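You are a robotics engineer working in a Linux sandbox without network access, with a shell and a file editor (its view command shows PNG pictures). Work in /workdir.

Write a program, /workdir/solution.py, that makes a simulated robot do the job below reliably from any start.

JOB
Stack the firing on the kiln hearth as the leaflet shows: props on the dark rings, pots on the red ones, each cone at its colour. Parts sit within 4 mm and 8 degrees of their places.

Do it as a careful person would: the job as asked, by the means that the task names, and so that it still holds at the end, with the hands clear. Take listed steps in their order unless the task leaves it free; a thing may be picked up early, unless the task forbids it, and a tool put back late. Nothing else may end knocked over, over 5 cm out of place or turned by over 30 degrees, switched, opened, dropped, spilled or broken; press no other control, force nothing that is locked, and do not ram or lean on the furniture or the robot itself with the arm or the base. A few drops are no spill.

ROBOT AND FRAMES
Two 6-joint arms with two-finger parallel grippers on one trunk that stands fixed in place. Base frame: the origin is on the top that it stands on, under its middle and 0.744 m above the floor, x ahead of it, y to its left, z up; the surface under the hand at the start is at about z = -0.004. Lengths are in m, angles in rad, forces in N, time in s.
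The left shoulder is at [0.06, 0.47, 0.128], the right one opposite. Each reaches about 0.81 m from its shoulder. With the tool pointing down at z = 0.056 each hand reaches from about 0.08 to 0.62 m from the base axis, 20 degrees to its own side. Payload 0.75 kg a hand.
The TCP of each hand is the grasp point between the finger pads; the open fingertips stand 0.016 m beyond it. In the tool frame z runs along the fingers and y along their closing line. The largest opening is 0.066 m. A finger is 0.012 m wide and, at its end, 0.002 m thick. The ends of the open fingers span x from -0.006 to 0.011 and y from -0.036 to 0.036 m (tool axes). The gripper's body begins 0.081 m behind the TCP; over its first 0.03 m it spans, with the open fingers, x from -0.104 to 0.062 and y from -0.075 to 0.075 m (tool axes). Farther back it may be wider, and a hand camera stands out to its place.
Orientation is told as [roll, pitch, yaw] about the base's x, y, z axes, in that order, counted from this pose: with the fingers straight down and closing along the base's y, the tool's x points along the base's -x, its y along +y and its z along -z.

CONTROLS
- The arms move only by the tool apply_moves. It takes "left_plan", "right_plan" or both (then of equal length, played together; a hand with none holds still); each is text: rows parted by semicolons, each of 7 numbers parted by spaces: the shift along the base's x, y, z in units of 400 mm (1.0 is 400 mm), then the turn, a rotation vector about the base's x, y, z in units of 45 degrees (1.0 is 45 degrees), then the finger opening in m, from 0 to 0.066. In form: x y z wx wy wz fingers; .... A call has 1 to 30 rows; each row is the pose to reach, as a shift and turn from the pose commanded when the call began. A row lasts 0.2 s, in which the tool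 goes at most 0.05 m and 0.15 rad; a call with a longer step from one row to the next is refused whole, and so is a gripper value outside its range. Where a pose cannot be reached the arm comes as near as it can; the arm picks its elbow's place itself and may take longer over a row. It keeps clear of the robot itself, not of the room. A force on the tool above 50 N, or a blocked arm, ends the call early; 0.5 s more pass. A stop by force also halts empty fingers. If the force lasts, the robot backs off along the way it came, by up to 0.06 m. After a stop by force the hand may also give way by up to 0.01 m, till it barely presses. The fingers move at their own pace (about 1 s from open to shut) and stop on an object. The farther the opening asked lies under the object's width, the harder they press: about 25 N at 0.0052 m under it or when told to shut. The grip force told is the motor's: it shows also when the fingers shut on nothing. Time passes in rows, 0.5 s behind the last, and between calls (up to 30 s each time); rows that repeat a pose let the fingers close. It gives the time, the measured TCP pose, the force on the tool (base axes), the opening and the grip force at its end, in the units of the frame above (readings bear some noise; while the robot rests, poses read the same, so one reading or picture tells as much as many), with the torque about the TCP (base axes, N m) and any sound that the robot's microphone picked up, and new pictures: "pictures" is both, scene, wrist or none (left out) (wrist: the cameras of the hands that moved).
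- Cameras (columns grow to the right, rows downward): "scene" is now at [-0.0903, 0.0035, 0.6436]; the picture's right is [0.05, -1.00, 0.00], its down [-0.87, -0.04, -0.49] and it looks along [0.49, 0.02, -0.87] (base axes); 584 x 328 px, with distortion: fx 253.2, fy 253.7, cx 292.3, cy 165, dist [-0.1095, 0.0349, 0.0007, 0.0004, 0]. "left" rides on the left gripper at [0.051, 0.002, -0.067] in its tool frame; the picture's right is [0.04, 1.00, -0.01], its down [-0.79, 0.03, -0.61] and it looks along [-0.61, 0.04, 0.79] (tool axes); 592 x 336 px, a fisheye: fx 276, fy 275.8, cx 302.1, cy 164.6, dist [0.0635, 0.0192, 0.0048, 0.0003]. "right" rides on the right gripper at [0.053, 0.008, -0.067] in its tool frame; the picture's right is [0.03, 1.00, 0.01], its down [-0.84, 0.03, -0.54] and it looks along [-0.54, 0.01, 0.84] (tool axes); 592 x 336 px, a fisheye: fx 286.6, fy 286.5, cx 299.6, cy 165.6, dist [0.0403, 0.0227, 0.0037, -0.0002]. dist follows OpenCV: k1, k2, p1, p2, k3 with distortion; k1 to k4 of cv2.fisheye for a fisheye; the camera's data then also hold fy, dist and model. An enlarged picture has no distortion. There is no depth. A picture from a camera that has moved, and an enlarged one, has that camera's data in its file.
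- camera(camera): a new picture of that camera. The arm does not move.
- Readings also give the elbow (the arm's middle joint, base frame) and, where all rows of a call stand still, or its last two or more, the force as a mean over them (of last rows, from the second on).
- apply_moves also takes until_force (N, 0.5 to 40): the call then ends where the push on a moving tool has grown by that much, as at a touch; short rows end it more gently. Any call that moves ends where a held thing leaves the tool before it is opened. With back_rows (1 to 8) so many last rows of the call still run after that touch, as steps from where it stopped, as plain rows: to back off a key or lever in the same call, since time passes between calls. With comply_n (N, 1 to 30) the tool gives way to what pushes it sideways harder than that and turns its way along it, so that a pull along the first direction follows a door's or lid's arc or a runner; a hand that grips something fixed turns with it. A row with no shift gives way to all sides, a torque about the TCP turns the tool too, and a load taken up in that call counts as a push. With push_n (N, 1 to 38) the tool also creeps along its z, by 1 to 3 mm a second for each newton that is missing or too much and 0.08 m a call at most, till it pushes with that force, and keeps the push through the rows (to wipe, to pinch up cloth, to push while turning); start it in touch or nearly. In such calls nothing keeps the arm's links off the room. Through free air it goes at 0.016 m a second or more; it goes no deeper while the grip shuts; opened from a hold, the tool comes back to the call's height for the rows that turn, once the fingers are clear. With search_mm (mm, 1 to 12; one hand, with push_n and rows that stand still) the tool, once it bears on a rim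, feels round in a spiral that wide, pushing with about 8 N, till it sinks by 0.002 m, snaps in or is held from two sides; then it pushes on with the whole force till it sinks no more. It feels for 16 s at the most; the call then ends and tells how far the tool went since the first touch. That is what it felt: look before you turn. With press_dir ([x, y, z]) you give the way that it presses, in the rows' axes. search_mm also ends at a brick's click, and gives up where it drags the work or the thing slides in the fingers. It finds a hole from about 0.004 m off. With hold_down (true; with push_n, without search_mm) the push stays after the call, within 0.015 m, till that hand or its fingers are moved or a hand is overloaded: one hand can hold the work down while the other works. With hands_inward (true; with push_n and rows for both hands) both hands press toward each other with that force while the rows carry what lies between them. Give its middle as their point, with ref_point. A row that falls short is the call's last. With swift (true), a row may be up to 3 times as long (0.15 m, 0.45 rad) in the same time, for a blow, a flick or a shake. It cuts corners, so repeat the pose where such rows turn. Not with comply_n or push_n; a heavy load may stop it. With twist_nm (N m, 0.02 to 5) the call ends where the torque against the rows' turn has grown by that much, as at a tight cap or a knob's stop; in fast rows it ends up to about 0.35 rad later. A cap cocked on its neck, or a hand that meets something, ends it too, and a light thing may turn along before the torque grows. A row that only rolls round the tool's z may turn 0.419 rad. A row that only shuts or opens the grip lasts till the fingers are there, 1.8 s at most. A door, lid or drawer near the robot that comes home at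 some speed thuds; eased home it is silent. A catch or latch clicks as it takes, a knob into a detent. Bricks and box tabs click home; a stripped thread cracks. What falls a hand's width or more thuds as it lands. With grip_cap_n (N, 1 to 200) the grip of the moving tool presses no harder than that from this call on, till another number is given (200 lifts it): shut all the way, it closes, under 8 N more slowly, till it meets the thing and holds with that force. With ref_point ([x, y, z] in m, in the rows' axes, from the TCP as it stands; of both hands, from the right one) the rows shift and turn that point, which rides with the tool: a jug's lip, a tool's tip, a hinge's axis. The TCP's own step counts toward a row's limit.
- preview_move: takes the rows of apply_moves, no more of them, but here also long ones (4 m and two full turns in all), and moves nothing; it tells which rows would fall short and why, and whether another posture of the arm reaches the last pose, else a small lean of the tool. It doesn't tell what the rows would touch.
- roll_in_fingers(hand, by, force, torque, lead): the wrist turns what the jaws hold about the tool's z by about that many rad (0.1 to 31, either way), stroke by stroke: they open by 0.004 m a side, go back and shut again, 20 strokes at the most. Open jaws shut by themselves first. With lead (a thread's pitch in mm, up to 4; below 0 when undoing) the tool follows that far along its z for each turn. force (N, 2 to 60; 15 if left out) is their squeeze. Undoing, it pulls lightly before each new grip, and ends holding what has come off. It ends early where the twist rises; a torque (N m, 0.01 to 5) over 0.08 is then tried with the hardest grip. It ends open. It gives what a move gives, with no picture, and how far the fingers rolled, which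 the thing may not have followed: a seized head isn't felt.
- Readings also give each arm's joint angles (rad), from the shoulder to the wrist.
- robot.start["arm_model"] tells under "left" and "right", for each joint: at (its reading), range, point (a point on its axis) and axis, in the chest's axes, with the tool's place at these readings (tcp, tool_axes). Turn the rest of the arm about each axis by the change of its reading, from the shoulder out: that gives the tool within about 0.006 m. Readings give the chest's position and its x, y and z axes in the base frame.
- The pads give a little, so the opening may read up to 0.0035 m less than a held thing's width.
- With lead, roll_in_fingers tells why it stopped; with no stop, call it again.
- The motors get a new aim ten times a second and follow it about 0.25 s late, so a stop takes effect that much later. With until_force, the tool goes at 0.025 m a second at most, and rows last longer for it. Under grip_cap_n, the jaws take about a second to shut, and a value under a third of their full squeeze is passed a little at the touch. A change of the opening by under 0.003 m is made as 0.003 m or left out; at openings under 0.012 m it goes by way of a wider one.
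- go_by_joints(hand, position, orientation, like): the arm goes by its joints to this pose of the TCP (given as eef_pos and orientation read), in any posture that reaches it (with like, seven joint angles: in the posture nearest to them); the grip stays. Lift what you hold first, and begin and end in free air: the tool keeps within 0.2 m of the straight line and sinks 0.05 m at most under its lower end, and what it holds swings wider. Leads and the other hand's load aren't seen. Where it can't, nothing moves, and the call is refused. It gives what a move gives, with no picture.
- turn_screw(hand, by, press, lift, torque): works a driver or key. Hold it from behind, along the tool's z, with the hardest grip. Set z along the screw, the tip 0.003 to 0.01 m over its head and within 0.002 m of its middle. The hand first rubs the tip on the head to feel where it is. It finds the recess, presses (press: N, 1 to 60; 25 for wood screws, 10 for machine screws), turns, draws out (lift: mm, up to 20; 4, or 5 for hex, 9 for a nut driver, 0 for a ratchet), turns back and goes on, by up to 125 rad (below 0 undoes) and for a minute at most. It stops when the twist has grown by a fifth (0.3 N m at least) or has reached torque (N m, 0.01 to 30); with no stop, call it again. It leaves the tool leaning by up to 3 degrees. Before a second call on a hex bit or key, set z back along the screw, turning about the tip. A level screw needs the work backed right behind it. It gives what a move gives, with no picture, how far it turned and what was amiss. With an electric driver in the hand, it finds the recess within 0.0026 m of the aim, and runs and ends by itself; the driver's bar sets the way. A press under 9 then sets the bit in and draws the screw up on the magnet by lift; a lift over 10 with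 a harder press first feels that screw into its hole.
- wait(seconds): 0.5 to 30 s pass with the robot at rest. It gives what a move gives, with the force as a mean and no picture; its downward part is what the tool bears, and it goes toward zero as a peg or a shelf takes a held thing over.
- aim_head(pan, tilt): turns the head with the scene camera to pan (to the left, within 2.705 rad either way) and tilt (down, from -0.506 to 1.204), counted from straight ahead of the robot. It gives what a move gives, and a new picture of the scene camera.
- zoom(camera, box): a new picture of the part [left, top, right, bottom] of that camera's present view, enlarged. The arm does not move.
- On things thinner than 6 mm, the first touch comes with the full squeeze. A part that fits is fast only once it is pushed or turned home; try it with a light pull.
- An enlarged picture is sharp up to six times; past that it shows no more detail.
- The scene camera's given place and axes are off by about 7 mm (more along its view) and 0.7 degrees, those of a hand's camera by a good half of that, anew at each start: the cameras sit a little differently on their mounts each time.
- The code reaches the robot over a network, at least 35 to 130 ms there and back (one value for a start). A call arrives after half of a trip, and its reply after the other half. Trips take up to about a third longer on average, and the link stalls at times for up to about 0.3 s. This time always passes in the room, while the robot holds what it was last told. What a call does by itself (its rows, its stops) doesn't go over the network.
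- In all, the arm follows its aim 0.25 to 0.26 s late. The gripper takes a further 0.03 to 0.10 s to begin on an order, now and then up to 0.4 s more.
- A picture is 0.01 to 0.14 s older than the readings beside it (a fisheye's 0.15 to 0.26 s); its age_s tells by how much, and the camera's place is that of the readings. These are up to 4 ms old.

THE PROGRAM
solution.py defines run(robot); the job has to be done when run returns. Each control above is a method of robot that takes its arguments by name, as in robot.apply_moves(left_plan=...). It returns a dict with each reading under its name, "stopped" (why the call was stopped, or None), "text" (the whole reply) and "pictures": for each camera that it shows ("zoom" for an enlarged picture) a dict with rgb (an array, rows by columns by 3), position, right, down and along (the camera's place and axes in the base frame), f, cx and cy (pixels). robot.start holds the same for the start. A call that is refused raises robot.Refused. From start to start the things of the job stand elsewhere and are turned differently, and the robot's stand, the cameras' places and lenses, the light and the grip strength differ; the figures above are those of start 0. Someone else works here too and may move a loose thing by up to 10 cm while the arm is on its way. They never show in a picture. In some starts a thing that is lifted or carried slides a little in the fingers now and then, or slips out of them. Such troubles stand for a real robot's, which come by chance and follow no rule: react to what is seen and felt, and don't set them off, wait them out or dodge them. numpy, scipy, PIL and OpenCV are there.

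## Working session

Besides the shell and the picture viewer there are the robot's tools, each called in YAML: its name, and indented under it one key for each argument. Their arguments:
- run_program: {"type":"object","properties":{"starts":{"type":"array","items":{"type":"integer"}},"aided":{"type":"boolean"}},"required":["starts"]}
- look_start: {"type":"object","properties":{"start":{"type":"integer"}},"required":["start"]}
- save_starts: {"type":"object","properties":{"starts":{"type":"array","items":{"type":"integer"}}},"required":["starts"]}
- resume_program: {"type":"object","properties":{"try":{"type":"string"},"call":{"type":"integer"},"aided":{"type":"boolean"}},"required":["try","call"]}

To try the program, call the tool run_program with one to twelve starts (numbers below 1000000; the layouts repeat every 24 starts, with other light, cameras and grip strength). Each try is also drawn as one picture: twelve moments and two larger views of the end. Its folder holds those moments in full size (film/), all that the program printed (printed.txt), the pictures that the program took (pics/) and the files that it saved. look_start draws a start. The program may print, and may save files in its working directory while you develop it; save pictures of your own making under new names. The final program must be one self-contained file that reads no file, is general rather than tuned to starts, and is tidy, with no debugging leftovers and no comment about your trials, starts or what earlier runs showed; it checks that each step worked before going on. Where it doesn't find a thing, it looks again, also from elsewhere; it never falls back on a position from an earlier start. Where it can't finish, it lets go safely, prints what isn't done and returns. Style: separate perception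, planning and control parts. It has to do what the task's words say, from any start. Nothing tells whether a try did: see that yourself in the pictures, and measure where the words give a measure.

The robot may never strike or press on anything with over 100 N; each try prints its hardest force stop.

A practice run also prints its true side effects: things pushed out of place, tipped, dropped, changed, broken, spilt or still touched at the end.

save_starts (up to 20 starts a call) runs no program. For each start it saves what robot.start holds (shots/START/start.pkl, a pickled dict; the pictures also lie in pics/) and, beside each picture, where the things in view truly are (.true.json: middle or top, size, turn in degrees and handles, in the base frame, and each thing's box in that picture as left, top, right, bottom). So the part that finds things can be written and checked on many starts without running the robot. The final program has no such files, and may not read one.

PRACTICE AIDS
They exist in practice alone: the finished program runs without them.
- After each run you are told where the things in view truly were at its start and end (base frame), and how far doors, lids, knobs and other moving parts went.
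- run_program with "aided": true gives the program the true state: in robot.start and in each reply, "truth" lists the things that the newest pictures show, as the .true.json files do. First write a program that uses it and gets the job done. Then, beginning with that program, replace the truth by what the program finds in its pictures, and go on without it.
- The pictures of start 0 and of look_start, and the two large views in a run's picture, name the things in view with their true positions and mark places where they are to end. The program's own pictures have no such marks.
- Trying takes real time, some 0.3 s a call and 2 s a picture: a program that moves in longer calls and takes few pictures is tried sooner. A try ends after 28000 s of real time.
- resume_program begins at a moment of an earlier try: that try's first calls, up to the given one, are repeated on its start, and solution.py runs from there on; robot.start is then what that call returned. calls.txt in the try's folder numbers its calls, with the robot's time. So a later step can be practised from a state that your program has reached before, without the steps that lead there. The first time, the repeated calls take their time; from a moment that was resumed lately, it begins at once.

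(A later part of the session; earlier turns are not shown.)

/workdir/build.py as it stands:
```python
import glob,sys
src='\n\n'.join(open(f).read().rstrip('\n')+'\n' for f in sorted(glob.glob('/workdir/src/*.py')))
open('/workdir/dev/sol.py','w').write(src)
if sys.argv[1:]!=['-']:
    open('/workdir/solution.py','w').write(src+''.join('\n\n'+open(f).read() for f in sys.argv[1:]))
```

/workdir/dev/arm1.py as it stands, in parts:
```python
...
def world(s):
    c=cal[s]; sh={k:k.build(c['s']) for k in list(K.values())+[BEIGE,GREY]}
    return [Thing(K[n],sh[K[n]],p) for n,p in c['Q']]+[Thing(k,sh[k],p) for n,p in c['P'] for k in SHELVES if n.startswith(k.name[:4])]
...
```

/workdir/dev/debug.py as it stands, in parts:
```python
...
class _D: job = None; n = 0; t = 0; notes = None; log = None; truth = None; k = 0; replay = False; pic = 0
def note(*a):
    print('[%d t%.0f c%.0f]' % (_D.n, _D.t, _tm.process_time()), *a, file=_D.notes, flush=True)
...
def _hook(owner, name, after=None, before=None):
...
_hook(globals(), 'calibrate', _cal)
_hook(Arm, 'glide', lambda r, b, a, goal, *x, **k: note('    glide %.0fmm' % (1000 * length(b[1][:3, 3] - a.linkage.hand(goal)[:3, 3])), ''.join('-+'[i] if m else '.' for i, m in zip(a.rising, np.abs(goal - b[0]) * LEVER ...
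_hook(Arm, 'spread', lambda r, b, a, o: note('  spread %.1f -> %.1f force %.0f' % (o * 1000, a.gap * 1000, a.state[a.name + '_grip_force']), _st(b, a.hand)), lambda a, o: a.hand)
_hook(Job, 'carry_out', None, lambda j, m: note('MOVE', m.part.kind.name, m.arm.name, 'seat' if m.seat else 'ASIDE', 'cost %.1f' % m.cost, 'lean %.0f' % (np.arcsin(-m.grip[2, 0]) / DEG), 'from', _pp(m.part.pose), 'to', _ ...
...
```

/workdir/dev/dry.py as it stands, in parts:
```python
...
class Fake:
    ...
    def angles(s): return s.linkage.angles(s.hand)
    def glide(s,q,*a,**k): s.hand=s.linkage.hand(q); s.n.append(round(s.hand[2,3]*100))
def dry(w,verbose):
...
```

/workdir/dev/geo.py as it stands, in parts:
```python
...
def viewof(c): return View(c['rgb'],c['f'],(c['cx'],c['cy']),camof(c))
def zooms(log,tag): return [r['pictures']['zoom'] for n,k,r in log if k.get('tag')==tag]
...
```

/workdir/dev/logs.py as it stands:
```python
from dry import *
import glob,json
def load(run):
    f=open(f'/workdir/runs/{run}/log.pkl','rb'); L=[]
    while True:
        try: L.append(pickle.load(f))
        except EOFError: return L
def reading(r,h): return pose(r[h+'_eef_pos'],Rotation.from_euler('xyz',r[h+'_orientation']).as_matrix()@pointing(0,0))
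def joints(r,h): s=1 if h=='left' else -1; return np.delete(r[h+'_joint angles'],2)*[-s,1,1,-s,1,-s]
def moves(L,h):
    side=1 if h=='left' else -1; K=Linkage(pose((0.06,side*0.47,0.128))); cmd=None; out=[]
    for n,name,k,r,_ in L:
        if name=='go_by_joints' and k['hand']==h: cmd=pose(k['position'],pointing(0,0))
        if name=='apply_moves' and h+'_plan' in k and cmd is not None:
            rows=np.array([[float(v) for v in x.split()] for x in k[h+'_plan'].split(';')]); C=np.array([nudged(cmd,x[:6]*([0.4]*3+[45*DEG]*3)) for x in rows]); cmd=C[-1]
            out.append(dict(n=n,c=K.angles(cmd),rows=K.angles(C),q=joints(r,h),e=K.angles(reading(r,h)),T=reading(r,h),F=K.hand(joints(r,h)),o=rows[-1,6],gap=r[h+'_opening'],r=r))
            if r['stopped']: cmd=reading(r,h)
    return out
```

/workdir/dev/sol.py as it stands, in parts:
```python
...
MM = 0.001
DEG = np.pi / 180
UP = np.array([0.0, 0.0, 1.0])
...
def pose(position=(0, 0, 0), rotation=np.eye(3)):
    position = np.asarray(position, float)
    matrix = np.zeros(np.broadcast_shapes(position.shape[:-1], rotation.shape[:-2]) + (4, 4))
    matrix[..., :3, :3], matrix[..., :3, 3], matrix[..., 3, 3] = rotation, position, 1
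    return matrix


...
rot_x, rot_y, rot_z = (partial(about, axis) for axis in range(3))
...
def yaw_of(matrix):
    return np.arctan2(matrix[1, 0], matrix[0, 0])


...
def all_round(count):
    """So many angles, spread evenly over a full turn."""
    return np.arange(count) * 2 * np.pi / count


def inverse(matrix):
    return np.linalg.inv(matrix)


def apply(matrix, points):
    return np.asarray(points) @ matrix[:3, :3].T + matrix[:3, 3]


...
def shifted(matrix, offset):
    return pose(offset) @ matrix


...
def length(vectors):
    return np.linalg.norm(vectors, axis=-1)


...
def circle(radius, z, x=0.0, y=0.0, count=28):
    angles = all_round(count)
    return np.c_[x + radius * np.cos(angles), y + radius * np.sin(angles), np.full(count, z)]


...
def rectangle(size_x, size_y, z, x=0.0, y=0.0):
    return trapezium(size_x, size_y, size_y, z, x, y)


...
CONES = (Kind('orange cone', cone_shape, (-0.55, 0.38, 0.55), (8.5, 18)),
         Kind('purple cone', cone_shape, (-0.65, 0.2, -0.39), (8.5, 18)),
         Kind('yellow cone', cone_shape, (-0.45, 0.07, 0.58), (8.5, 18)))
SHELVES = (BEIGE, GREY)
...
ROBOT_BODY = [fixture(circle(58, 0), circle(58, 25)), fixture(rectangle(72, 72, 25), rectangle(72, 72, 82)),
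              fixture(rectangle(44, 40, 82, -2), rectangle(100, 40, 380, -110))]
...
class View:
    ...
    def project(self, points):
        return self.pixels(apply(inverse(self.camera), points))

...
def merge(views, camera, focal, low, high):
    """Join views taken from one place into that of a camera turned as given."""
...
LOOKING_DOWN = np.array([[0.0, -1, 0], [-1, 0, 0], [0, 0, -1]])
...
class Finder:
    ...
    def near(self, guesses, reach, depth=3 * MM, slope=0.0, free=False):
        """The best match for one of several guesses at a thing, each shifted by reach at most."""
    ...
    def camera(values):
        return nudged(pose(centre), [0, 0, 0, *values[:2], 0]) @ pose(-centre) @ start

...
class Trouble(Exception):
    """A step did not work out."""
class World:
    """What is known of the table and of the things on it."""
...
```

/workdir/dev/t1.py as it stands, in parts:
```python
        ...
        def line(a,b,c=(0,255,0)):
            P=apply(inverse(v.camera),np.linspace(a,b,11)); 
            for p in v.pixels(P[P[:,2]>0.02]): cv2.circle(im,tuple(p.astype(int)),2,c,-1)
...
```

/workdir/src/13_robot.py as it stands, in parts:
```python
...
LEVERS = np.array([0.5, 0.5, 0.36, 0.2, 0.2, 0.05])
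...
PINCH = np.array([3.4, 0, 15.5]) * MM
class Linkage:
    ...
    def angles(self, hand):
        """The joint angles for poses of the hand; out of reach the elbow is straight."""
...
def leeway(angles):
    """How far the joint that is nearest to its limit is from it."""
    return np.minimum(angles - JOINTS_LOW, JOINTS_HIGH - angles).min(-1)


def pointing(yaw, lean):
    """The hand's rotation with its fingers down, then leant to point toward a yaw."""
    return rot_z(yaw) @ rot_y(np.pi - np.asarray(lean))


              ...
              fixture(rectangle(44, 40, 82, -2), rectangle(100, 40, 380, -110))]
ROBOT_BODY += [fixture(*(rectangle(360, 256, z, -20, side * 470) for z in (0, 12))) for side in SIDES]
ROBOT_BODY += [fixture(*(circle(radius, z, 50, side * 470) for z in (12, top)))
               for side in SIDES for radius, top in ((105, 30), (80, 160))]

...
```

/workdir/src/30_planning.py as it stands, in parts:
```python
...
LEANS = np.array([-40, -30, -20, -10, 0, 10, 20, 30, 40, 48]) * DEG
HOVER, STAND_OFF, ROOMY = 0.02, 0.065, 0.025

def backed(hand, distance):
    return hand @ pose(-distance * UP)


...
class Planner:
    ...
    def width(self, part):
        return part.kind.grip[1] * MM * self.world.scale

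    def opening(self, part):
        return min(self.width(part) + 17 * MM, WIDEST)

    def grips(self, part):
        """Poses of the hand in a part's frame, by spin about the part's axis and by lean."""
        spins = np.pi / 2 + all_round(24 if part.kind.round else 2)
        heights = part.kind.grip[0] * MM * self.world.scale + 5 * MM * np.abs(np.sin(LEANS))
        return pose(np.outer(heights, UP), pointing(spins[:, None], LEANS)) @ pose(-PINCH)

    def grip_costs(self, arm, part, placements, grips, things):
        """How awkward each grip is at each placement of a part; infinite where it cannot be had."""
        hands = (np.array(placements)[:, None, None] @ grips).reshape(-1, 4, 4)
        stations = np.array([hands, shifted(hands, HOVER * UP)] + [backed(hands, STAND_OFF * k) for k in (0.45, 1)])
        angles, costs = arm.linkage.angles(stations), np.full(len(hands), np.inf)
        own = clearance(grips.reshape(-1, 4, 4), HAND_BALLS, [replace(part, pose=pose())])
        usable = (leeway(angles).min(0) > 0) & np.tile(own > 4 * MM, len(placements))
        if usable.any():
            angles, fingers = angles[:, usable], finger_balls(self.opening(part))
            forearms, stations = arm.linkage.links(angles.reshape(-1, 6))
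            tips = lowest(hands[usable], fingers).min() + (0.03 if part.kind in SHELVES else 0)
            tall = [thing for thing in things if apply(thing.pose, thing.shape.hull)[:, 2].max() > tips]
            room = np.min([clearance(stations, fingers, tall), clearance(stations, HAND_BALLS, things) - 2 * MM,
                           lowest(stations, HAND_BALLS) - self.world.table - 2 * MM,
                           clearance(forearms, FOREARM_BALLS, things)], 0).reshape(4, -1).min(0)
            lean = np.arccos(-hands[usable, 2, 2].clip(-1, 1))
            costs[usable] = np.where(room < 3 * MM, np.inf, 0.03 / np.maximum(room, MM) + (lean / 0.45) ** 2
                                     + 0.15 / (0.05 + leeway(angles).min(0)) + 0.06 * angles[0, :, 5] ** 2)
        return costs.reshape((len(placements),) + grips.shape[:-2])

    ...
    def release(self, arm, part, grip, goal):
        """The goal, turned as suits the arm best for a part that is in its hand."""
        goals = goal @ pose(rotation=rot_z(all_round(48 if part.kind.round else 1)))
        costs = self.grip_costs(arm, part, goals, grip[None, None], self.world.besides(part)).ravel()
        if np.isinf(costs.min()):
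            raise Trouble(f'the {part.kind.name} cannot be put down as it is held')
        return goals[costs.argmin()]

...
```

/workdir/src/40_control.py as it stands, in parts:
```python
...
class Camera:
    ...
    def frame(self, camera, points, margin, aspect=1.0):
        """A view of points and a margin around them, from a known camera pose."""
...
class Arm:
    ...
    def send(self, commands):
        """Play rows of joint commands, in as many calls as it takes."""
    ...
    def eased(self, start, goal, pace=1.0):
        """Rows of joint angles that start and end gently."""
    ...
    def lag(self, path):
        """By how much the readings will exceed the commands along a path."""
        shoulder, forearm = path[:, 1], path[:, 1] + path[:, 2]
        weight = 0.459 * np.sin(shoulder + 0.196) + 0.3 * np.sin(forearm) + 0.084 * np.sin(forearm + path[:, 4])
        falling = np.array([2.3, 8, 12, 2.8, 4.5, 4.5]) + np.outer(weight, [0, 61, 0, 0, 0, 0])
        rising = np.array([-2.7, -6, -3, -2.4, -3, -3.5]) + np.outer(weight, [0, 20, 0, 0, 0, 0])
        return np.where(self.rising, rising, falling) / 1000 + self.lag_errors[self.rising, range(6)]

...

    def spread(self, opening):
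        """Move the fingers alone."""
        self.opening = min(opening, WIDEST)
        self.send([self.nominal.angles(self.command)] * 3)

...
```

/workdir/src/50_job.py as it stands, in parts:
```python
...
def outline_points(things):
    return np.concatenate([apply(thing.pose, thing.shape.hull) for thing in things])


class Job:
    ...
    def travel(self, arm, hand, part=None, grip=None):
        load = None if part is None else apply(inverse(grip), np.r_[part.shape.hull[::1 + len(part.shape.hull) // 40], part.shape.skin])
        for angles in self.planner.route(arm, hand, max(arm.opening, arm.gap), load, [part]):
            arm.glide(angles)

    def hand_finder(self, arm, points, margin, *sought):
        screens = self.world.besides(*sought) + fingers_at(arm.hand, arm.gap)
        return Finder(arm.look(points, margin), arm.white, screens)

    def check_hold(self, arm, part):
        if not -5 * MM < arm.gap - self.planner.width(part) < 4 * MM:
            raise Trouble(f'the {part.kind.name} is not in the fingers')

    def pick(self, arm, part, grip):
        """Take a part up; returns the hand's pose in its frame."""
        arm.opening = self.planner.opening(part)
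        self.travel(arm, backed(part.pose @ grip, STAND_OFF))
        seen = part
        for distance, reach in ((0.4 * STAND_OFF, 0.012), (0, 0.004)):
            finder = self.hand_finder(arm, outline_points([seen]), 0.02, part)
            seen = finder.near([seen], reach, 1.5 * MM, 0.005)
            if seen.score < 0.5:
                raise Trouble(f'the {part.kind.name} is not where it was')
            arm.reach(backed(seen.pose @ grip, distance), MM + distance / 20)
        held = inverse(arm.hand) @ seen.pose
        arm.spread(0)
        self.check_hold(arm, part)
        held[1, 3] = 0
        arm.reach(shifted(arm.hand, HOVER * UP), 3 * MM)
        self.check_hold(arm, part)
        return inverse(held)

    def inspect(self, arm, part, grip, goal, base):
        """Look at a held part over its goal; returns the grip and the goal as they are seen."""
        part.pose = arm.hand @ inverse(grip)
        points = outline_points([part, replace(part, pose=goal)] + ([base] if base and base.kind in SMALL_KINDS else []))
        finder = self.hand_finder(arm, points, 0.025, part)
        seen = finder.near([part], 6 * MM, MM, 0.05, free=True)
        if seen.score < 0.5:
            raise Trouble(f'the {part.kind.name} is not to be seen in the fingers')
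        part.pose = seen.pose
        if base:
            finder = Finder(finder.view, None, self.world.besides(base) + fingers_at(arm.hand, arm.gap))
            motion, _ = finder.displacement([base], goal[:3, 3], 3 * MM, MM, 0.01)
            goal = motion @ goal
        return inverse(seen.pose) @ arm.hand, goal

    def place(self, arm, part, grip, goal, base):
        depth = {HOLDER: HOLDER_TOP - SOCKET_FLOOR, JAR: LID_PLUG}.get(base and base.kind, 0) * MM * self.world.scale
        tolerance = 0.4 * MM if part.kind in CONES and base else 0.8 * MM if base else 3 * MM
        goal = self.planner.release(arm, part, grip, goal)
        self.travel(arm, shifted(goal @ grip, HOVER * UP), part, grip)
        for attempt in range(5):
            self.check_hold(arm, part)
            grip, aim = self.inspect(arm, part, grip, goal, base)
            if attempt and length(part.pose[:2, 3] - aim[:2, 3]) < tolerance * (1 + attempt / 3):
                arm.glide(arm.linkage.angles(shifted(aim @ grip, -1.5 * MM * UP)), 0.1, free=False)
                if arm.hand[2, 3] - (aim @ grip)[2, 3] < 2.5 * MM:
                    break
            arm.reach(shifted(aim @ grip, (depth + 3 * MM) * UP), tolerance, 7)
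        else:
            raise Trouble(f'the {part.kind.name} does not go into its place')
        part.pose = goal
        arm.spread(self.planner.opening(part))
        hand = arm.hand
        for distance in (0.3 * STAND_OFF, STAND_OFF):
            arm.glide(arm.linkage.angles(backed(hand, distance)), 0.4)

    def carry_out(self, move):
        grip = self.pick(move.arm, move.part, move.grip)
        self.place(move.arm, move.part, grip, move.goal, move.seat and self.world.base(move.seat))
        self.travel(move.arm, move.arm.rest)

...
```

run_program:
  starts: [0]
  aided: true

```text
start 0: the program ran to its end; ended at 227 s after 207 calls; force stops 0; side effects: none; picture: runs/015_start0/film.png
truly, at the start (base frame, m): short prop middle [0.198, 0.061, 0.02], turned 98.0 degrees; short prop middle [0.236, 0.036, 0.02], turned -59.0 degrees; short prop middle [0.118, 0.022, 0.02], turned -133.0 degrees; tall prop middle [0.442, -0.166, 0.028], turned -154.0 degrees; tall prop middle [0.474, -0.128, 0.028], turned -32.0 degrees; tall prop middle [0.099, -0.026, 0.028], turned -21.0 degrees; beige kiln shelf middle [0.278, 0.381, 0.014], turned -83.0 degrees; grey kiln shelf middle [0.434, 0.373, 0.014], turned -83.0 degrees; tasting cup middle [0.503, -0.066, 0.015], turned 156.0 degrees; tasting cup middle [0.534, -0.202, 0.015], turned 167.0 degrees; tasting cup middle [0.068, -0.137, 0.015], turned 74.0 degrees; tasting cup middle [0.25, -0.086, 0.015], turned 20.0 degrees; bud vase middle [0.157, 0.332, 0.023], turned -69.0 degrees; bud vase middle [0.503, -0.336, 0.023], turned -155.0 degrees; salt jar middle [0.355, -0.283, 0.014], turned 102.0 degrees; salt jar lid middle [0.294, -0.169, 0.009], turned 72.0 degrees
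truly, at the end (base frame, m): short prop middle [0.198, 0.061, 0.02], turned 98.0 degrees; short prop middle [0.236, 0.036, 0.02], turned -59.0 degrees; short prop middle [0.118, 0.022, 0.02], turned -133.0 degrees; tall prop middle [0.442, -0.166, 0.028], turned -154.0 degrees; tall prop middle [0.474, -0.128, 0.028], turned -32.0 degrees; tall prop middle [0.099, -0.026, 0.028], turned -21.0 degrees; beige kiln shelf middle [0.278, 0.381, 0.014], turned -83.0 degrees; grey kiln shelf middle [0.434, 0.373, 0.014], turned -83.0 degrees; tasting cup middle [0.503, -0.066, 0.015], turned 156.0 degrees; tasting cup middle [0.534, -0.202, 0.015], turned 167.0 degrees; tasting cup middle [0.068, -0.137, 0.015], turned 74.0 degrees; tasting cup middle [0.25, -0.086, 0.015], turned 20.0 degrees; bud vase middle [0.157, 0.332, 0.023], turned -69.0 degrees; bud vase middle [0.503, -0.336, 0.023], turned -155.0 degrees; salt jar middle [0.355, -0.283, 0.014], turned 102.0 degrees; salt jar lid middle [0.294, -0.169, 0.009], turned 72.0 degrees
[-0.8  0.3  1.2  0.   1.6 -0.8] 13.4/1.0 11.1/0.9 7.5/0.7 5.4/1.1 4.0/0.1 2.8/0.6 2.8/0.6 2.8/0.5 2.8/0.5 2.8/0.5 4.5/0.7 4.5/0.7 4.5/0.7 2.4/0.1 0.9/0.2 -2.7/0.7
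[-0.8  0.3  1.2  0.   1.6 -0.8] 14.0/1.1 11.2/1.1 9.5/0.5 4.9/0.2 4.3/0.3 1.9/0.9 2.0/1.2 2.1/1.2 5.0/0.4 5.1/0.4 5.1/0.4 3.2/0.9 1.5/0.6 1.4/0.6 1.4/0.6 1.4/0.1 1.4/0.1 0.1/0.7 0.1/0.7 0.1/0.7 0.1/0.4 0.1/0.4 0.1/0.4 0.2/0.2 0.2/1.4
[-1.1  0.5  1.   0.4  1.4 -1.1] 14.6/1.1 11.1/1.3 8.4/1.1 8.4/0.8 4.3/0.3 2.1/0.1 -0.2/0.0 -1.4/0.2 -2.7/0.2
[-1.1  0.5  1.   0.4  1.4 -1.1] 14.0/0.6 12.7/0.5 8.8/0.6 8.1/0.4 7.4/0.6 2.9/0.5 1.4/0.9 1.5/1.2 1.6/1.2 3.5/1.4 5.5/1.2 5.5/1.2 5.5/1.2 5.8/1.1 2.6/1.3 0.5/0.7 0.4/0.4 0.6/0.3 -2.9/0.6
[-0.8  0.1  1.5  0.   1.5 -0.8] 14.3/1.6 9.6/1.0 4.1/0.5 3.3/0.4 2.6/0.5 1.5/0.7 1.5/0.7 2.5/1.1 3.5/0.9 3.3/0.9 3.0/1.2 2.9/0.7 2.9/0.7 2.9/1.0 2.9/1.0 1.7/0.6 1.6/0.6 1.6/0.6 1.7/0.5 1.8/1.1 2.7/0.4 2.7/0.4 2.7/0.4 2.7/0.3 2.7/1.0
[-0.8  0.1  1.5  0.   1.5 -0.8] 13.1/0.6 9.9/0.1 7.6/0.3 5.8/0.5 4.7/0.6 4.3/0.7 3.3/0.8 3.3/0.8 2.4/1.0 2.5/0.5 2.5/0.7 2.5/0.6 2.5/0.6 2.5/0.6 2.5/0.6 2.9/0.2 3.3/0.4 3.4/1.4 3.4/1.5 2.1/1.0 1.3/0.8 1.2/1.1 1.2/1.2 1.2/1.2 3.2/1.0
[-1.   0.4  1.   0.2  1.6 -0.9] 14.7/0.8 10.3/0.5 5.9/0.3 4.6/0.4 3.2/0.4 2.2/0.6 2.2/0.6 2.7/0.4 3.2/0.2 0.7/0.7 0.6/0.7 0.6/0.7 2.4/0.2 1.4/0.8 1.8/0.9 1.8/0.9 3.8/1.1 6.1/0.2 6.1/0.2 6.0/1.0 4.9/1.4 0.8/0.5 0.7/0.4 -0.7/0.3 -1.4/0.5
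[-0.9  0.4  1.1  0.2  1.6 -0.9] 12.6/0.4 10.6/0.5 7.8/0.3 6.3/0.5 5.6/0.4 3.3/0.2 0.8/0.2 0.3/0.5 0.2/0.5 0.4/0.4 0.5/0.3 0.5/0.2 -1.3/0.6 -5.3/0.1
[-0.9  0.4  1.3  0.   1.4 -0.9] 14.7/1.4 10.2/1.7 7.7/1.1 6.1/1.1 4.2/1.1 3.8/1.1 3.5/0.2 2.5/1.2 0.5/1.2 0.1/0.7 0.1/0.2 0.1/0.1 -1.6/1.3 -2.1/1.1
[-0.9  0.4  1.4  0.   1.4 -0.9] 11.3/0.8 8.9/0.3 7.9/0.3 7.2/0.3 5.2/0.4 4.1/0.7 3.7/0.2 3.1/1.0 -0.0/0.5 -0.1/0.6 -0.1/0.6 -0.9/0.4 -2.1/0.9
[-1.   1.   0.3  0.1  1.8 -0.9] 3.3/9.6 -0.9/7.9 -4.8/4.6
[-1.   0.9  0.5  0.1  1.7 -1. ] -9.4/1.9
```

```bash
cd /workdir/dev && cat geo.py | head -40 && cat > t10.py <<'EOF'
from logs import *
ims=[]
for s,c in ((0,(0.14,-0.36)),(2,None),(11,(0.03,-0.08))):
    log=pickle.load(open(f'/workdir/runs/007_start{s}/log.pkl','rb')); V=[viewof(z) for z in zooms(log,'tile')]
    e=V[0].camera[:3,3]; M=merge(V,pose(e,LOOKING_DOWN),750,np.array([e[1]-0.7,e[0]-0.85])/e[2],np.array([e[1]+0.66,e[0]+0.1])/e[2]); w=World(M)
    if c is None: c=[p for p in w.parts if p.kind.name=='yellow cone'][0].pose[:2,3]
    print(s,[(p.kind.name,p.pose[:2,3],round(yaw_of(p.pose)/DEG)) for p in w.parts if p.kind in CONES])
    u,v=M.project(np.r_[c,0]).astype(int); r=110; im=cv2.resize(M.rgb[v-r:v+r,u-r:u+r,::-1],None,fx=2,fy=2,interpolation=cv2.INTER_CUBIC)
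    for t in ROBOT_BODY: cv2.polylines(im,[cv2.convexHull(np.int32((M.project(t.shape.hull)-[u-r,v-r])*2))],True,(0,255,0),1)
    ims.append(im)
cv2.imwrite('/workdir/pics/m.png',np.hstack(ims))
EOF
cd .. && python3 build.py - && cd dev && python3 t10.py
```

```text
from sol import *
import pickle
def camof(c): 
    R=np.array([c['right'],c['down'],c['along']]).T; u,_,vt=np.linalg.svd(R); return pose(c['position'],u@vt)
def viewof(c): return View(c['rgb'],c['f'],(c['cx'],c['cy']),camof(c))
def zooms(log,tag): return [r['pictures']['zoom'] for n,k,r in log if k.get('tag')==tag]
def draw(view,items,scale=1,crop=None):
    im=cv2.resize(view.rgb[...,::-1],None,fx=scale,fy=scale,interpolation=cv2.INTER_CUBIC)
    allp=[]
    for o,T in items:
        px=(view.pixels(apply(T,o.points))+0.5)*scale-0.5; m=np.abs(o.misses(T)); allp+=list(px)
        for p,e,w in zip(px,m,o.weights): cv2.circle(im,tuple(np.round(p*16).astype(int)),12,(0,255,0) if e<1.5 and w>0.3 else (0,0,255),-1,cv2.LINE_AA,4)
    if crop:
        allp=np.array(allp); c=(allp.min(0)+allp.max(0))/2; im=cv2.getRectSubPix(im,(crop,crop),tuple(map(float,c)))
    return im
G=dict(px=102.5,py=44.,pr=14.8,cx=38.,cy=36.,cr=23.4,hl=290.,hw=170.,hh=30.,vx=63.6,vr=20.4,sx=27.2,sw=23.,sl=44.,jx=73.6,jr=26.6,ox=-81.4,ow=41.,ol=109.,W=125.,px2=102.5,T=9.)
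def rings(g,z): return [(circle(g['pr'],z,x,y),UP,1.6) for x,y in((g['px2'],0),(-g['px'],g['py']),(-g['px'],-g['py']))]
def hearth(g):
    z=g['hh']; top=rectangle(g['hl'],g['hw'],z)
    return Shape([],[(top,UP,0)]+rings(g,z)+[(circle(g['cr'],z,a*g['cx'],b*g['cy'],40),UP,1.6) for a in(-1,1) for b in(-1,1)],block(rectangle(g['hl'],g['hw'],0),top),spacing=9.1)
def shelf(g,marks):
    T=g['T']; top=rectangle(240,g['W'],T); holes=[rectangle(g['sw'],g['sl'],T,a*g['sx']) for a in(-1,1)]
    return Shape(block(top*[1,1,0],top)[:-1],marks+[(h,UP,0) for h in holes+[top]],pierced(top,holes,0)+[f for h in holes for f in walls(h,h*[1,1,0])],spacing=7.3)
def beige(g): return shelf(g,rings(g,g['T'])+[(circle(g['vr'],g['T'],a*g['vx'],0,40),UP,1.6) for a in(-1,1)])
def grey(g): return shelf(g,[(circle(g['jr'],g['T'],g['jx'],0,40),UP,1.6),(rectangle(g['ow'],g['ol'],g['T'],g['ox']),UP,1.6)])
def S(s): return np.diag([s,s,s,1.])
def geofit(g,keys,groups,iters=(8,4,3,2,2),sig=2.0):
    """groups: dict(items=[(view,builder,screens?)],fn=values->placements,x,spread)"""
    g=dict(g); g0=dict(g)
    for reach in iters:
        B={b for gr in groups for _,b in gr['items']}; sh={b:b(g) for b in B}
        D={}
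        for b in B:
            D[b]=[]
            class Rec(dict):
                def __getitem__(s,k): used.add(k); return dict.__getitem__(s,k)
            used=set(); b(Rec(g))
            for k in keys:
                if k not in used: D[b].append(sh[b].points*0); continue
                for e in(1e-3,-1e-3):
0 [('yellow cone', array([ 0.241, -0.368]), -174), ('purple cone', array([ 0.218, -0.033]), -14), ('orange cone', array([ 0.152, -0.337]), -109)]
2 [('yellow cone', array([ 0.612, -0.28 ]), -157), ('orange cone', array([ 0.265, -0.218]), 171), ('purple cone', array([ 0.17 , -0.213]), -89)]
11 [('orange cone', array([0.158, 0.066]), -42), ('purple cone', array([ 0.103, -0.009]), -132), ('yellow cone', array([ 0.217, -0.137]), -47)]
```

View /workdir/pics/m.png

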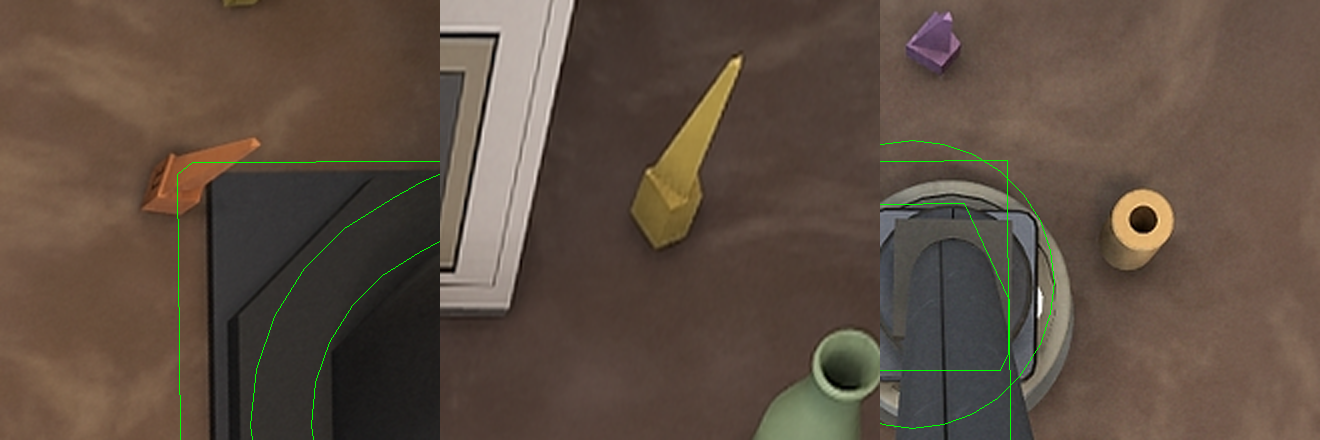

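```bash
cd /workdir && cat > ed.py <<'EOF'
def sub(f,a,b,n=1):
    p='/workdir/'+f; s=open(p).read(); assert s.count(a)==n,(f,s.count(a),a[:60]); open(p,'w').write(s.replace(a,b))
def between(f,a,z,b):
    """replace from the start of a up to (not including) z"""
    p='/workdir/'+f; s=open(p).read(); assert s.count(a)==1,(f,s.count(a),a); i=s.index(a); j=s.index(z,i+len(a)) if z else len(s); open(p,'w').write(s[:i]+b+s[j:])
EOF
python3 - <<'EOF'
from ed import *
sub('src/13_robot.py','rectangle(360, 256, z, -20, side * 470) for z in (0, 12)','rectangle(310, 210, z, 13, side * 470) for z in (-2, 5)')
sub('src/13_robot.py','circle(radius, z, 50, side * 470) for z in (12, top)','circle(radius, z, 55, side * 470) for z in (5, top)')
sub('src/13_robot.py','((105, 30), (80, 160))','((100, 30), (80, 160))')
between('src/40_control.py','    def glide(','    def spread(','''    def glide(self, goal, pace=1.0):
        """Move the joints together to a goal, through free air."""
        start = self.angles
        moving = np.abs(goal - start) * LEVERS > 0.25 * MM
        self.rising = np.where(moving, goal > start, self.rising)
        path = self.eased(start, goal, pace)
        self.send(np.where(moving, path - self.lag(path), self.nominal.angles(self.command)))
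        errors = self.lag_errors[self.rising, range(6)] + 0.25 * moving * (self.angles - goal)
        self.lag_errors[self.rising, range(6)] = np.clip(errors, -0.02, 0.02)

    def reach(self, hand):
        """Bring the hand slowly to a pose nearby."""
        goal = self.linkage.angles(hand)
        if leeway(goal) < -0.1 or np.abs(goal - self.angles).max() > 1:
            raise Trouble(f'the {self.name} hand cannot get there')
        self.glide(goal, 0.4)

    def shift(self, offset):
        self.send(self.nominal.angles(shifted(self.command, np.outer([0.5, 1], offset))))

    def steer(self, point, target, way, tolerance, brink=0.0):
        """Lead a point of the hand along a direction to a target, in steps that keep it in line.

        It waits to be in line within a tolerance before the brink, which lies so far short of the
        target, and it gives up where it meets something. Returns what is left of the way."""
        error, unspent, patience = target - apply(self.hand, point), 0.0, 1.0
        while error @ way > 0.7 * MM and unspent < 6 * MM:
            ahead = error @ way
            aside, to_brink = error - ahead * way, ahead - brink
            if to_brink < -2 * MM:
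                aside, advance = 0 * aside, max(ahead, 1.5 * MM)
            elif length(aside) < patience * tolerance or to_brink > 6 * MM:
                advance = max(0.45 * to_brink, 1.5 * MM)
            else:
                advance, patience = max(0.45 * (to_brink - 3 * MM), 0), 1.2 * patience
            self.shift(0.9 * aside + advance * way)
            error = target - apply(self.hand, point)
            unspent = max(unspent + advance - (ahead - error @ way), 0) * (to_brink < 6 * MM or ahead - error @ way < MM)
        if unspent > MM:
            self.shift(-unspent * way)
        return error

''')
between('src/30_planning.py','    def grips(','    def grip_costs(','''    def grips(self, part):
        """Poses of the hand in a part's frame, by the closing line of the fingers and by lean."""
        spins = np.pi / 2 + all_round(24 if part.kind.round else 4 if part.kind in CONES else 2)
        cants = [0] if part.kind.round or part.kind in SHELVES else CANTS
        lines = np.array([rot_z(spin) @ rot_x(cant) for spin, cant in product(spins, cants)])
        heights = part.kind.grip[0] * MM * self.world.scale + 5 * MM * np.abs(np.sin(LEANS))
        heights = heights + np.abs(lines[:, 2:, 1]) * self.width(part) / 2
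        return pose(heights[..., None] * UP, lines[:, None] @ pointing(0, LEANS)) @ pose(-PINCH)

''')
sub('src/30_planning.py','HOVER, STAND_OFF, ROOMY =','CANTS = np.array([-11, -5, 0, 5, 11]) * DEG\nHOVER, STAND_OFF, ROOMY =')
sub('src/30_planning.py','''        return costs.reshape((len(placements),) + grips.shape[:-2])''','''        askew = (grips[..., 2, 1] / 0.08) ** 2 + (0 if part.kind.round else 4 * grips[..., 1, 1] ** 2)
        return costs.reshape((len(placements),) + grips.shape[:-2]) + askew''')
between('src/50_job.py','    def pick(','    def inspect(','''    def spot(self, arm, part, guess, reach):
        seen = self.hand_finder(arm, outline_points([guess]), 0.02, part).near([guess], reach, 1.5 * MM, 0.005)
        if seen.score < 0.5:
            raise Trouble(f'the {part.kind.name} is not where it was')
        return seen

    def pick(self, arm, part, grip):
        """Take a part up; returns the hand's pose in its frame."""
        arm.opening = self.planner.opening(part)
        self.travel(arm, backed(part.pose @ grip, STAND_OFF))
        seen = self.spot(arm, part, part, 0.012)
        arm.reach(backed(seen.pose @ grip, 0.3 * STAND_OFF))
        seen = self.spot(arm, part, seen, 0.004)
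        hand = seen.pose @ grip
        if length(arm.steer(PINCH, apply(hand, PINCH), hand[:3, 2], 1.5 * MM)) > 4 * MM:
            raise Trouble(f'the fingers do not get around the {part.kind.name}')
        held = inverse(arm.hand) @ seen.pose
        arm.spread(0)
        self.check_hold(arm, part)
        held[1, 3] -= apply(held @ grip, PINCH)[1]
        arm.reach(shifted(arm.hand, HOVER * UP))
        self.check_hold(arm, part)
        return inverse(held)

''')
between('src/50_job.py','        tolerance = 0.4 * MM if','    def carry_out(','''        tolerance = 0.6 * MM if depth else MM if base else 4 * MM
        goal = self.planner.release(arm, part, grip, goal)
        self.travel(arm, shifted(goal @ grip, HOVER * UP), part, grip)
        grip, aim = self.inspect(arm, part, grip, goal, base)
        for _ in range(8):
            arm.reach(shifted(aim @ grip, (depth + 8 * MM) * UP))
            grip, aim = self.inspect(arm, part, grip, goal, base)
            left = arm.steer(inverse(grip)[:3, 3], aim[:3, 3], -UP, tolerance, depth)
            if -left[2] < 3 * MM and (depth or length(left[:2]) < 2 * tolerance):
                break
        else:
            raise Trouble(f'the {part.kind.name} does not go into its place')
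        part.pose = goal
        arm.spread(self.planner.opening(part))
        hand = arm.hand
        for distance in (0.3 * STAND_OFF, STAND_OFF):
            arm.reach(backed(hand, distance))

''')
sub('src/50_job.py','''        part.pose = arm.hand @ inverse(grip)
        points =''','''        self.check_hold(arm, part)
        part.pose = arm.hand @ inverse(grip)
        points =''')
sub('dev/debug.py',"_hook(Arm, 'spread'","""def _steer0(a, p, t, w, *x): _D.st = [(p, t, w)]; _shift(None, None, a, None)
def _shift(r, b, a, o):
    p, t, w = _D.st[0]; e = t - apply(a.hand, p); _D.st.append('%.1f/%.1f' % (e @ w * 1000, 1000 * length(e - e @ w * w)))
_hook(Arm, 'shift', _shift)
_hook(Arm, 'steer', lambda r, b, *a: note('  steer', *_D.st[1:]), _steer0)
_hook(Arm, 'spread'""")
between('dev/debug.py',"_hook(Arm, 'glide'","def _steer0","""_hook(Arm, 'glide', lambda r, b, a, goal, *x, **k: note('    glide %.0fmm' % (1000 * length(b[:3, 3] - a.linkage.hand(goal)[:3, 3])), ((a.hand - a.linkage.hand(goal))[:3, 3] * 1000).round(1), 'at', (a.hand[:3, 3] * 1000).round(), 'gap %.1f' % (a.gap * 1000)), lambda a, *x, **k: a.hand)
""")
EOF
python3 build.py dev/debug.py && cd dev && python3 dry.py 0 2
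```

```text
0 [7, 7] 23 [] 53s
2 [7, 7] 24 [('cup', 13)] 77s
```

run_program:
  starts: [0,1]
  aided: true

```text
start 0: the program ran to its end; ended at 305 s after 183 calls; force stops 0; side effects: none; picture: runs/016_start0/film.png
truly, at the start (base frame, m): short prop middle [0.198, 0.061, 0.02], turned 98.0 degrees; short prop middle [0.236, 0.036, 0.02], turned -59.0 degrees; short prop middle [0.118, 0.022, 0.02], turned -133.0 degrees; tall prop middle [0.442, -0.166, 0.028], turned -154.0 degrees; tall prop middle [0.474, -0.128, 0.028], turned -32.0 degrees; tall prop middle [0.099, -0.026, 0.028], turned -21.0 degrees; beige kiln shelf middle [0.278, 0.381, 0.014], turned -83.0 degrees; grey kiln shelf middle [0.434, 0.373, 0.014], turned -83.0 degrees; tasting cup middle [0.503, -0.066, 0.015], turned 156.0 degrees; tasting cup middle [0.534, -0.202, 0.015], turned 167.0 degrees; tasting cup middle [0.068, -0.137, 0.015], turned 74.0 degrees; tasting cup middle [0.25, -0.086, 0.015], turned 20.0 degrees; bud vase middle [0.157, 0.332, 0.023], turned -69.0 degrees; bud vase middle [0.503, -0.336, 0.023], turned -155.0 degrees; salt jar middle [0.355, -0.283, 0.014], turned 102.0 degrees; salt jar lid middle [0.294, -0.169, 0.009], turned 72.0 degrees
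truly, at the end (base frame, m): short prop middle [0.408, 0.17, 0.063], turned 85.0 degrees; short prop middle [0.321, 0.168, 0.063], turned 26.0 degrees; short prop middle [0.371, -0.03, 0.063], turned -109.0 degrees; tall prop middle [0.442, -0.166, 0.028], turned -154.0 degrees; tall prop middle [0.474, -0.128, 0.028], turned -32.0 degrees; tall prop middle [0.099, -0.026, 0.028], turned -21.0 degrees; beige kiln shelf middle [0.278, 0.381, 0.014], turned -83.0 degrees; grey kiln shelf middle [0.434, 0.373, 0.014], turned -83.0 degrees; tasting cup middle [0.333, 0.03, 0.058], turned 130.0 degrees; tasting cup middle [0.534, -0.202, 0.015], turned 167.0 degrees; tasting cup middle [-0.023, -0.144, 0.015], turned 74.0 degrees; tasting cup middle [0.405, 0.033, 0.058], turned 1.0 degrees; bud vase middle [0.157, 0.332, 0.023], turned -69.0 degrees; bud vase middle [0.503, -0.336, 0.023], turned -155.0 degrees; salt jar middle [0.355, -0.283, 0.014], turned 102.0 degrees; salt jar lid middle [0.294, -0.169, 0.009], turned 72.0 degrees
CRASH arry_out
    grip = self.pick(move.arm, move.part, move.grip)
  File "solution.py", line 1630, in pick
    seen = self.spot(arm, part, part, 0.012)
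  File "solution.py", line 1623, in spot
    raise Trouble(f'the {part.kind.name} is not where it was')
<run_path>.Trouble: the cup is not where it was

calls 183 cpu 38

start 1: the program ran to its end; ended at 466 s after 283 calls; force stops 0; side effects: none; picture: runs/016_start1/film.png
truly, at the start (base frame, m): short prop middle [0.163, -0.06, 0.017], turned -41.0 degrees; short prop middle [0.169, 0.047, 0.017], turned -108.0 degrees; short prop middle [0.139, 0.166, 0.017], turned -28.0 degrees; tall prop middle [0.083, 0.029, 0.026], turned 152.0 degrees; tall prop middle [0.196, 0.093, 0.026], turned -48.0 degrees; tall prop middle [0.17, -0.13, 0.026], turned -74.0 degrees; beige kiln shelf middle [0.262, 0.384, 0.009], turned -100.0 degrees; grey kiln shelf middle [0.422, 0.336, 0.009], turned -95.0 degrees; tasting cup middle [0.157, -0.198, 0.012], turned -59.0 degrees; tasting cup middle [0.163, -0.279, 0.012], turned 70.0 degrees; tasting cup middle [0.51, -0.384, 0.012], turned -108.0 degrees; tasting cup middle [0.332, -0.432, 0.012], turned 69.0 degrees; bud vase middle [0.305, -0.185, 0.021], turned 26.0 degrees; bud vase middle [0.571, -0.274, 0.021], turned 130.0 degrees; salt jar middle [-0.026, -0.195, 0.011], turned -30.0 degrees; salt jar lid middle [0.385, -0.244, 0.005], turned 172.0 degrees
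truly, at the end (base frame, m): short prop middle [0.333, -0.089, 0.064], turned -65.0 degrees; tall prop middle [0.083, 0.029, 0.026], turned 152.0 degrees; tall prop middle [0.196, 0.093, 0.026], turned -48.0 degrees; tall prop middle [0.336, -0.087, 0.135], turned -98.0 degrees; beige kiln shelf middle [0.338, 0.021, 0.095], turned -92.0 degrees; grey kiln shelf middle [0.422, 0.336, 0.008], turned -95.0 degrees; tasting cup middle [0.299, -0.018, 0.059], turned -2.0 degrees; tasting cup middle [0.378, 0.059, 0.059], turned -5.0 degrees; tasting cup middle [0.374, -0.021, 0.059], turned 97.0 degrees; bud vase middle [0.305, -0.185, 0.021], turned 26.0 degrees; bud vase middle [0.571, -0.274, 0.021], turned 130.0 degrees; salt jar middle [-0.026, -0.195, 0.011], turned -30.0 degrees; salt jar lid middle [0.385, -0.244, 0.005], turned 172.0 degrees; cone plaque middle [0.418, -0.418, -0.002], turned -177.0 degrees; yellow cone middle [0.054, -0.34, 0.022], turned 178.0 degrees; purple cone middle [0.374, -0.183, 0.022], turned -34.0 degrees
CRASH ut
    grip = self.pick(move.arm, move.part, move.grip)
  File "solution.py", line 1630, in pick
    seen = self.spot(arm, part, part, 0.012)
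  File "solution.py", line 1623, in spot
    raise Trouble(f'the {part.kind.name} is not where it was')
<run_path>.Trouble: the tall prop is not where it was

calls 283 cpu 45
```

```bash
cd /workdir && grep -E "steer|REVIEW|MOVE" runs/016_start1/notes.txt | cut -c1-170 | sed 's/^\[[^]]*\] //' ; tail -22 runs/016_start1/notes.txt | head -6; ls runs/016_start1/o*.jpg | tail -1
```

```text
MOVE short prop right seat cost 3.0 lean 0 from [166.4 -61.6  -9.3] yaw 0 tilt 0 to [337.  -88.2  38.4] yaw -92 tilt 0
  steer 18.7/1.2 11.5/1.7 6.6/1.0 3.9/0.2 1.3/0.9 -1.7/1.1
  steer 8.7/1.8 4.9/1.9 2.1/1.2 0.9/1.3 -0.4/1.4
REVIEW [('short prop', True, ['[-2.1 -0.7 -0. ] [ 0.  -0.  67.5]'])]
MOVE short prop left seat cost 3.1 lean 0 from [140.8 164.8  -9.3] yaw 0 tilt 0 to [390.3 126.2  38.4] yaw -92 tilt 0
  steer 18.6/1.7 10.6/0.3 5.9/0.6 2.4/0.3 1.3/0.4 0.4/0.7
  steer 8.1/1.4 4.7/0.4 2.1/0.7 0.1/0.8
REVIEW [('short prop', True, ['[-0.1 -0.1 -0. ] [  0.  -0. 120.]'])]
MOVE short prop left seat cost 3.1 lean 0 from [171.5  45.4  -9.3] yaw 0 tilt 0 to [297.2 129.1  38.4] yaw -92 tilt 0
  steer 18.9/1.1 11.5/1.4 6.1/0.8 3.5/0.4 1.8/0.8 1.3/0.8 0.0/0.7 -0.5/0.5
  steer 8.4/0.2 4.6/1.1 3.4/1.0 0.8/1.2 -0.6/0.8
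REVIEW [('short prop', True, ['[-0.8  0.4  0. ] [  0.   -0.  157.5]'])]
MOVE cup right seat cost 4.5 lean 20 from [ 514.  -382.4   -9.3] yaw 0 tilt 0 to [379.7  58.7  38.4] yaw -92 tilt 0
  steer 22.1/2.0 11.9/1.1 6.2/1.4 2.1/2.3 0.1/2.0
  steer 6.9/1.1 4.1/0.8 2.0/0.1 -0.1/0.9
REVIEW [('cup', True, ['[-1.3  0.2  0. ] [  -0.    0. -165.]'])]
MOVE cup right seat cost 4.2 lean -10 from [ 166.6 -279.7   -9.3] yaw 0 tilt 0 to [303.5  61.1  38.4] yaw -92 tilt 0
  steer 20.2/1.5 11.6/1.8 5.7/0.6 2.9/0.7 2.4/0.2 0.8/0.4 -1.8/0.3
  steer 8.1/2.3 0.8/1.1 -0.2/0.9
REVIEW [('cup', True, ['[-0.9 -1.5 -0. ] [  -0.    0. -120.]'])]
MOVE cup right seat cost 3.5 lean 10 from [ 336.7 -431.3   -9.3] yaw 0 tilt 0 to [377.2 -21.7  38.4] yaw -92 tilt 0
  steer 20.3/1.1 11.4/0.2 6.3/0.3 3.2/0.5 1.4/0.9 -0.0/0.9
  steer 7.8/0.8 4.2/0.8 2.7/0.8 -0.2/1.1
REVIEW [('cup', True, ['[-1.4  0.4 -0. ] [  0.   0. 120.]'])]
MOVE cup right seat cost 3.5 lean 0 from [ 160.3 -199.2   -9.3] yaw 0 tilt 0 to [301.  -19.3  38.4] yaw -92 tilt 0
  steer 19.8/0.6 11.0/1.3 5.6/0.9 3.5/0.6 1.6/0.3 0.1/0.4
  steer 9.3/0.3 5.2/0.8 2.6/0.5 1.4/0.6 0.3/1.0
REVIEW [('cup', True, ['[-0.3  0.6  0. ] [  0.   0. 150.]'])]
MOVE beige shelf left seat cost 3.6 lean 0 from [262.9 383.8   2.9] yaw -100 tilt 0 to [340.4  19.7  91.3] yaw -92 tilt 0
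  steer 19.9/1.2 10.7/1.2 5.3/0.7 3.1/0.4 1.6/0.2 1.2/0.5 -1.0/0.2
  steer 1.7/1.2 1.5/1.2 1.5/1.2 3.0/0.4 2.7/1.3 0.2/0.6 0.5/0.9
REVIEW [('beige shelf', True, ['[ 0.3  0.8 -1.1] [0.1 0.3 0.3]'])]
MOVE tall prop right seat cost 3.2 lean 0 from [ 173.4 -131.6   -9.3] yaw 0 tilt 0 to [337.9 -87.5  99.5] yaw -91 tilt 0
  steer 21.3/0.7 11.4/0.7 5.6/0.7 2.9/0.3 1.1/0.5 -0.2/0.4
  steer 7.3/0.3 4.1/0.2 2.1/0.6 0.2/0.7
REVIEW [('tall prop', True, ['[ 0.5  0.2 -0. ] [ 0.4 -0.1 67.5]'])]
MOVE tall prop left seat cost 3.6 lean -10 from [85.  26.8 -9.3] yaw 0 tilt 0 to [390.1 127.2  99.6] yaw -91 tilt 0
[283 t466 c45] TROUBLE the tall prop is not where it was
[283 t466 c45] Traceback (most recent call last):
  File "solution.py", line 1781, in run
    try: _run(_Rec(robot))
         ~~~~^^^^^^^^^^^^^
  File "solution.py", line 1708, in run
runs/016_start1/o0283.jpg
```

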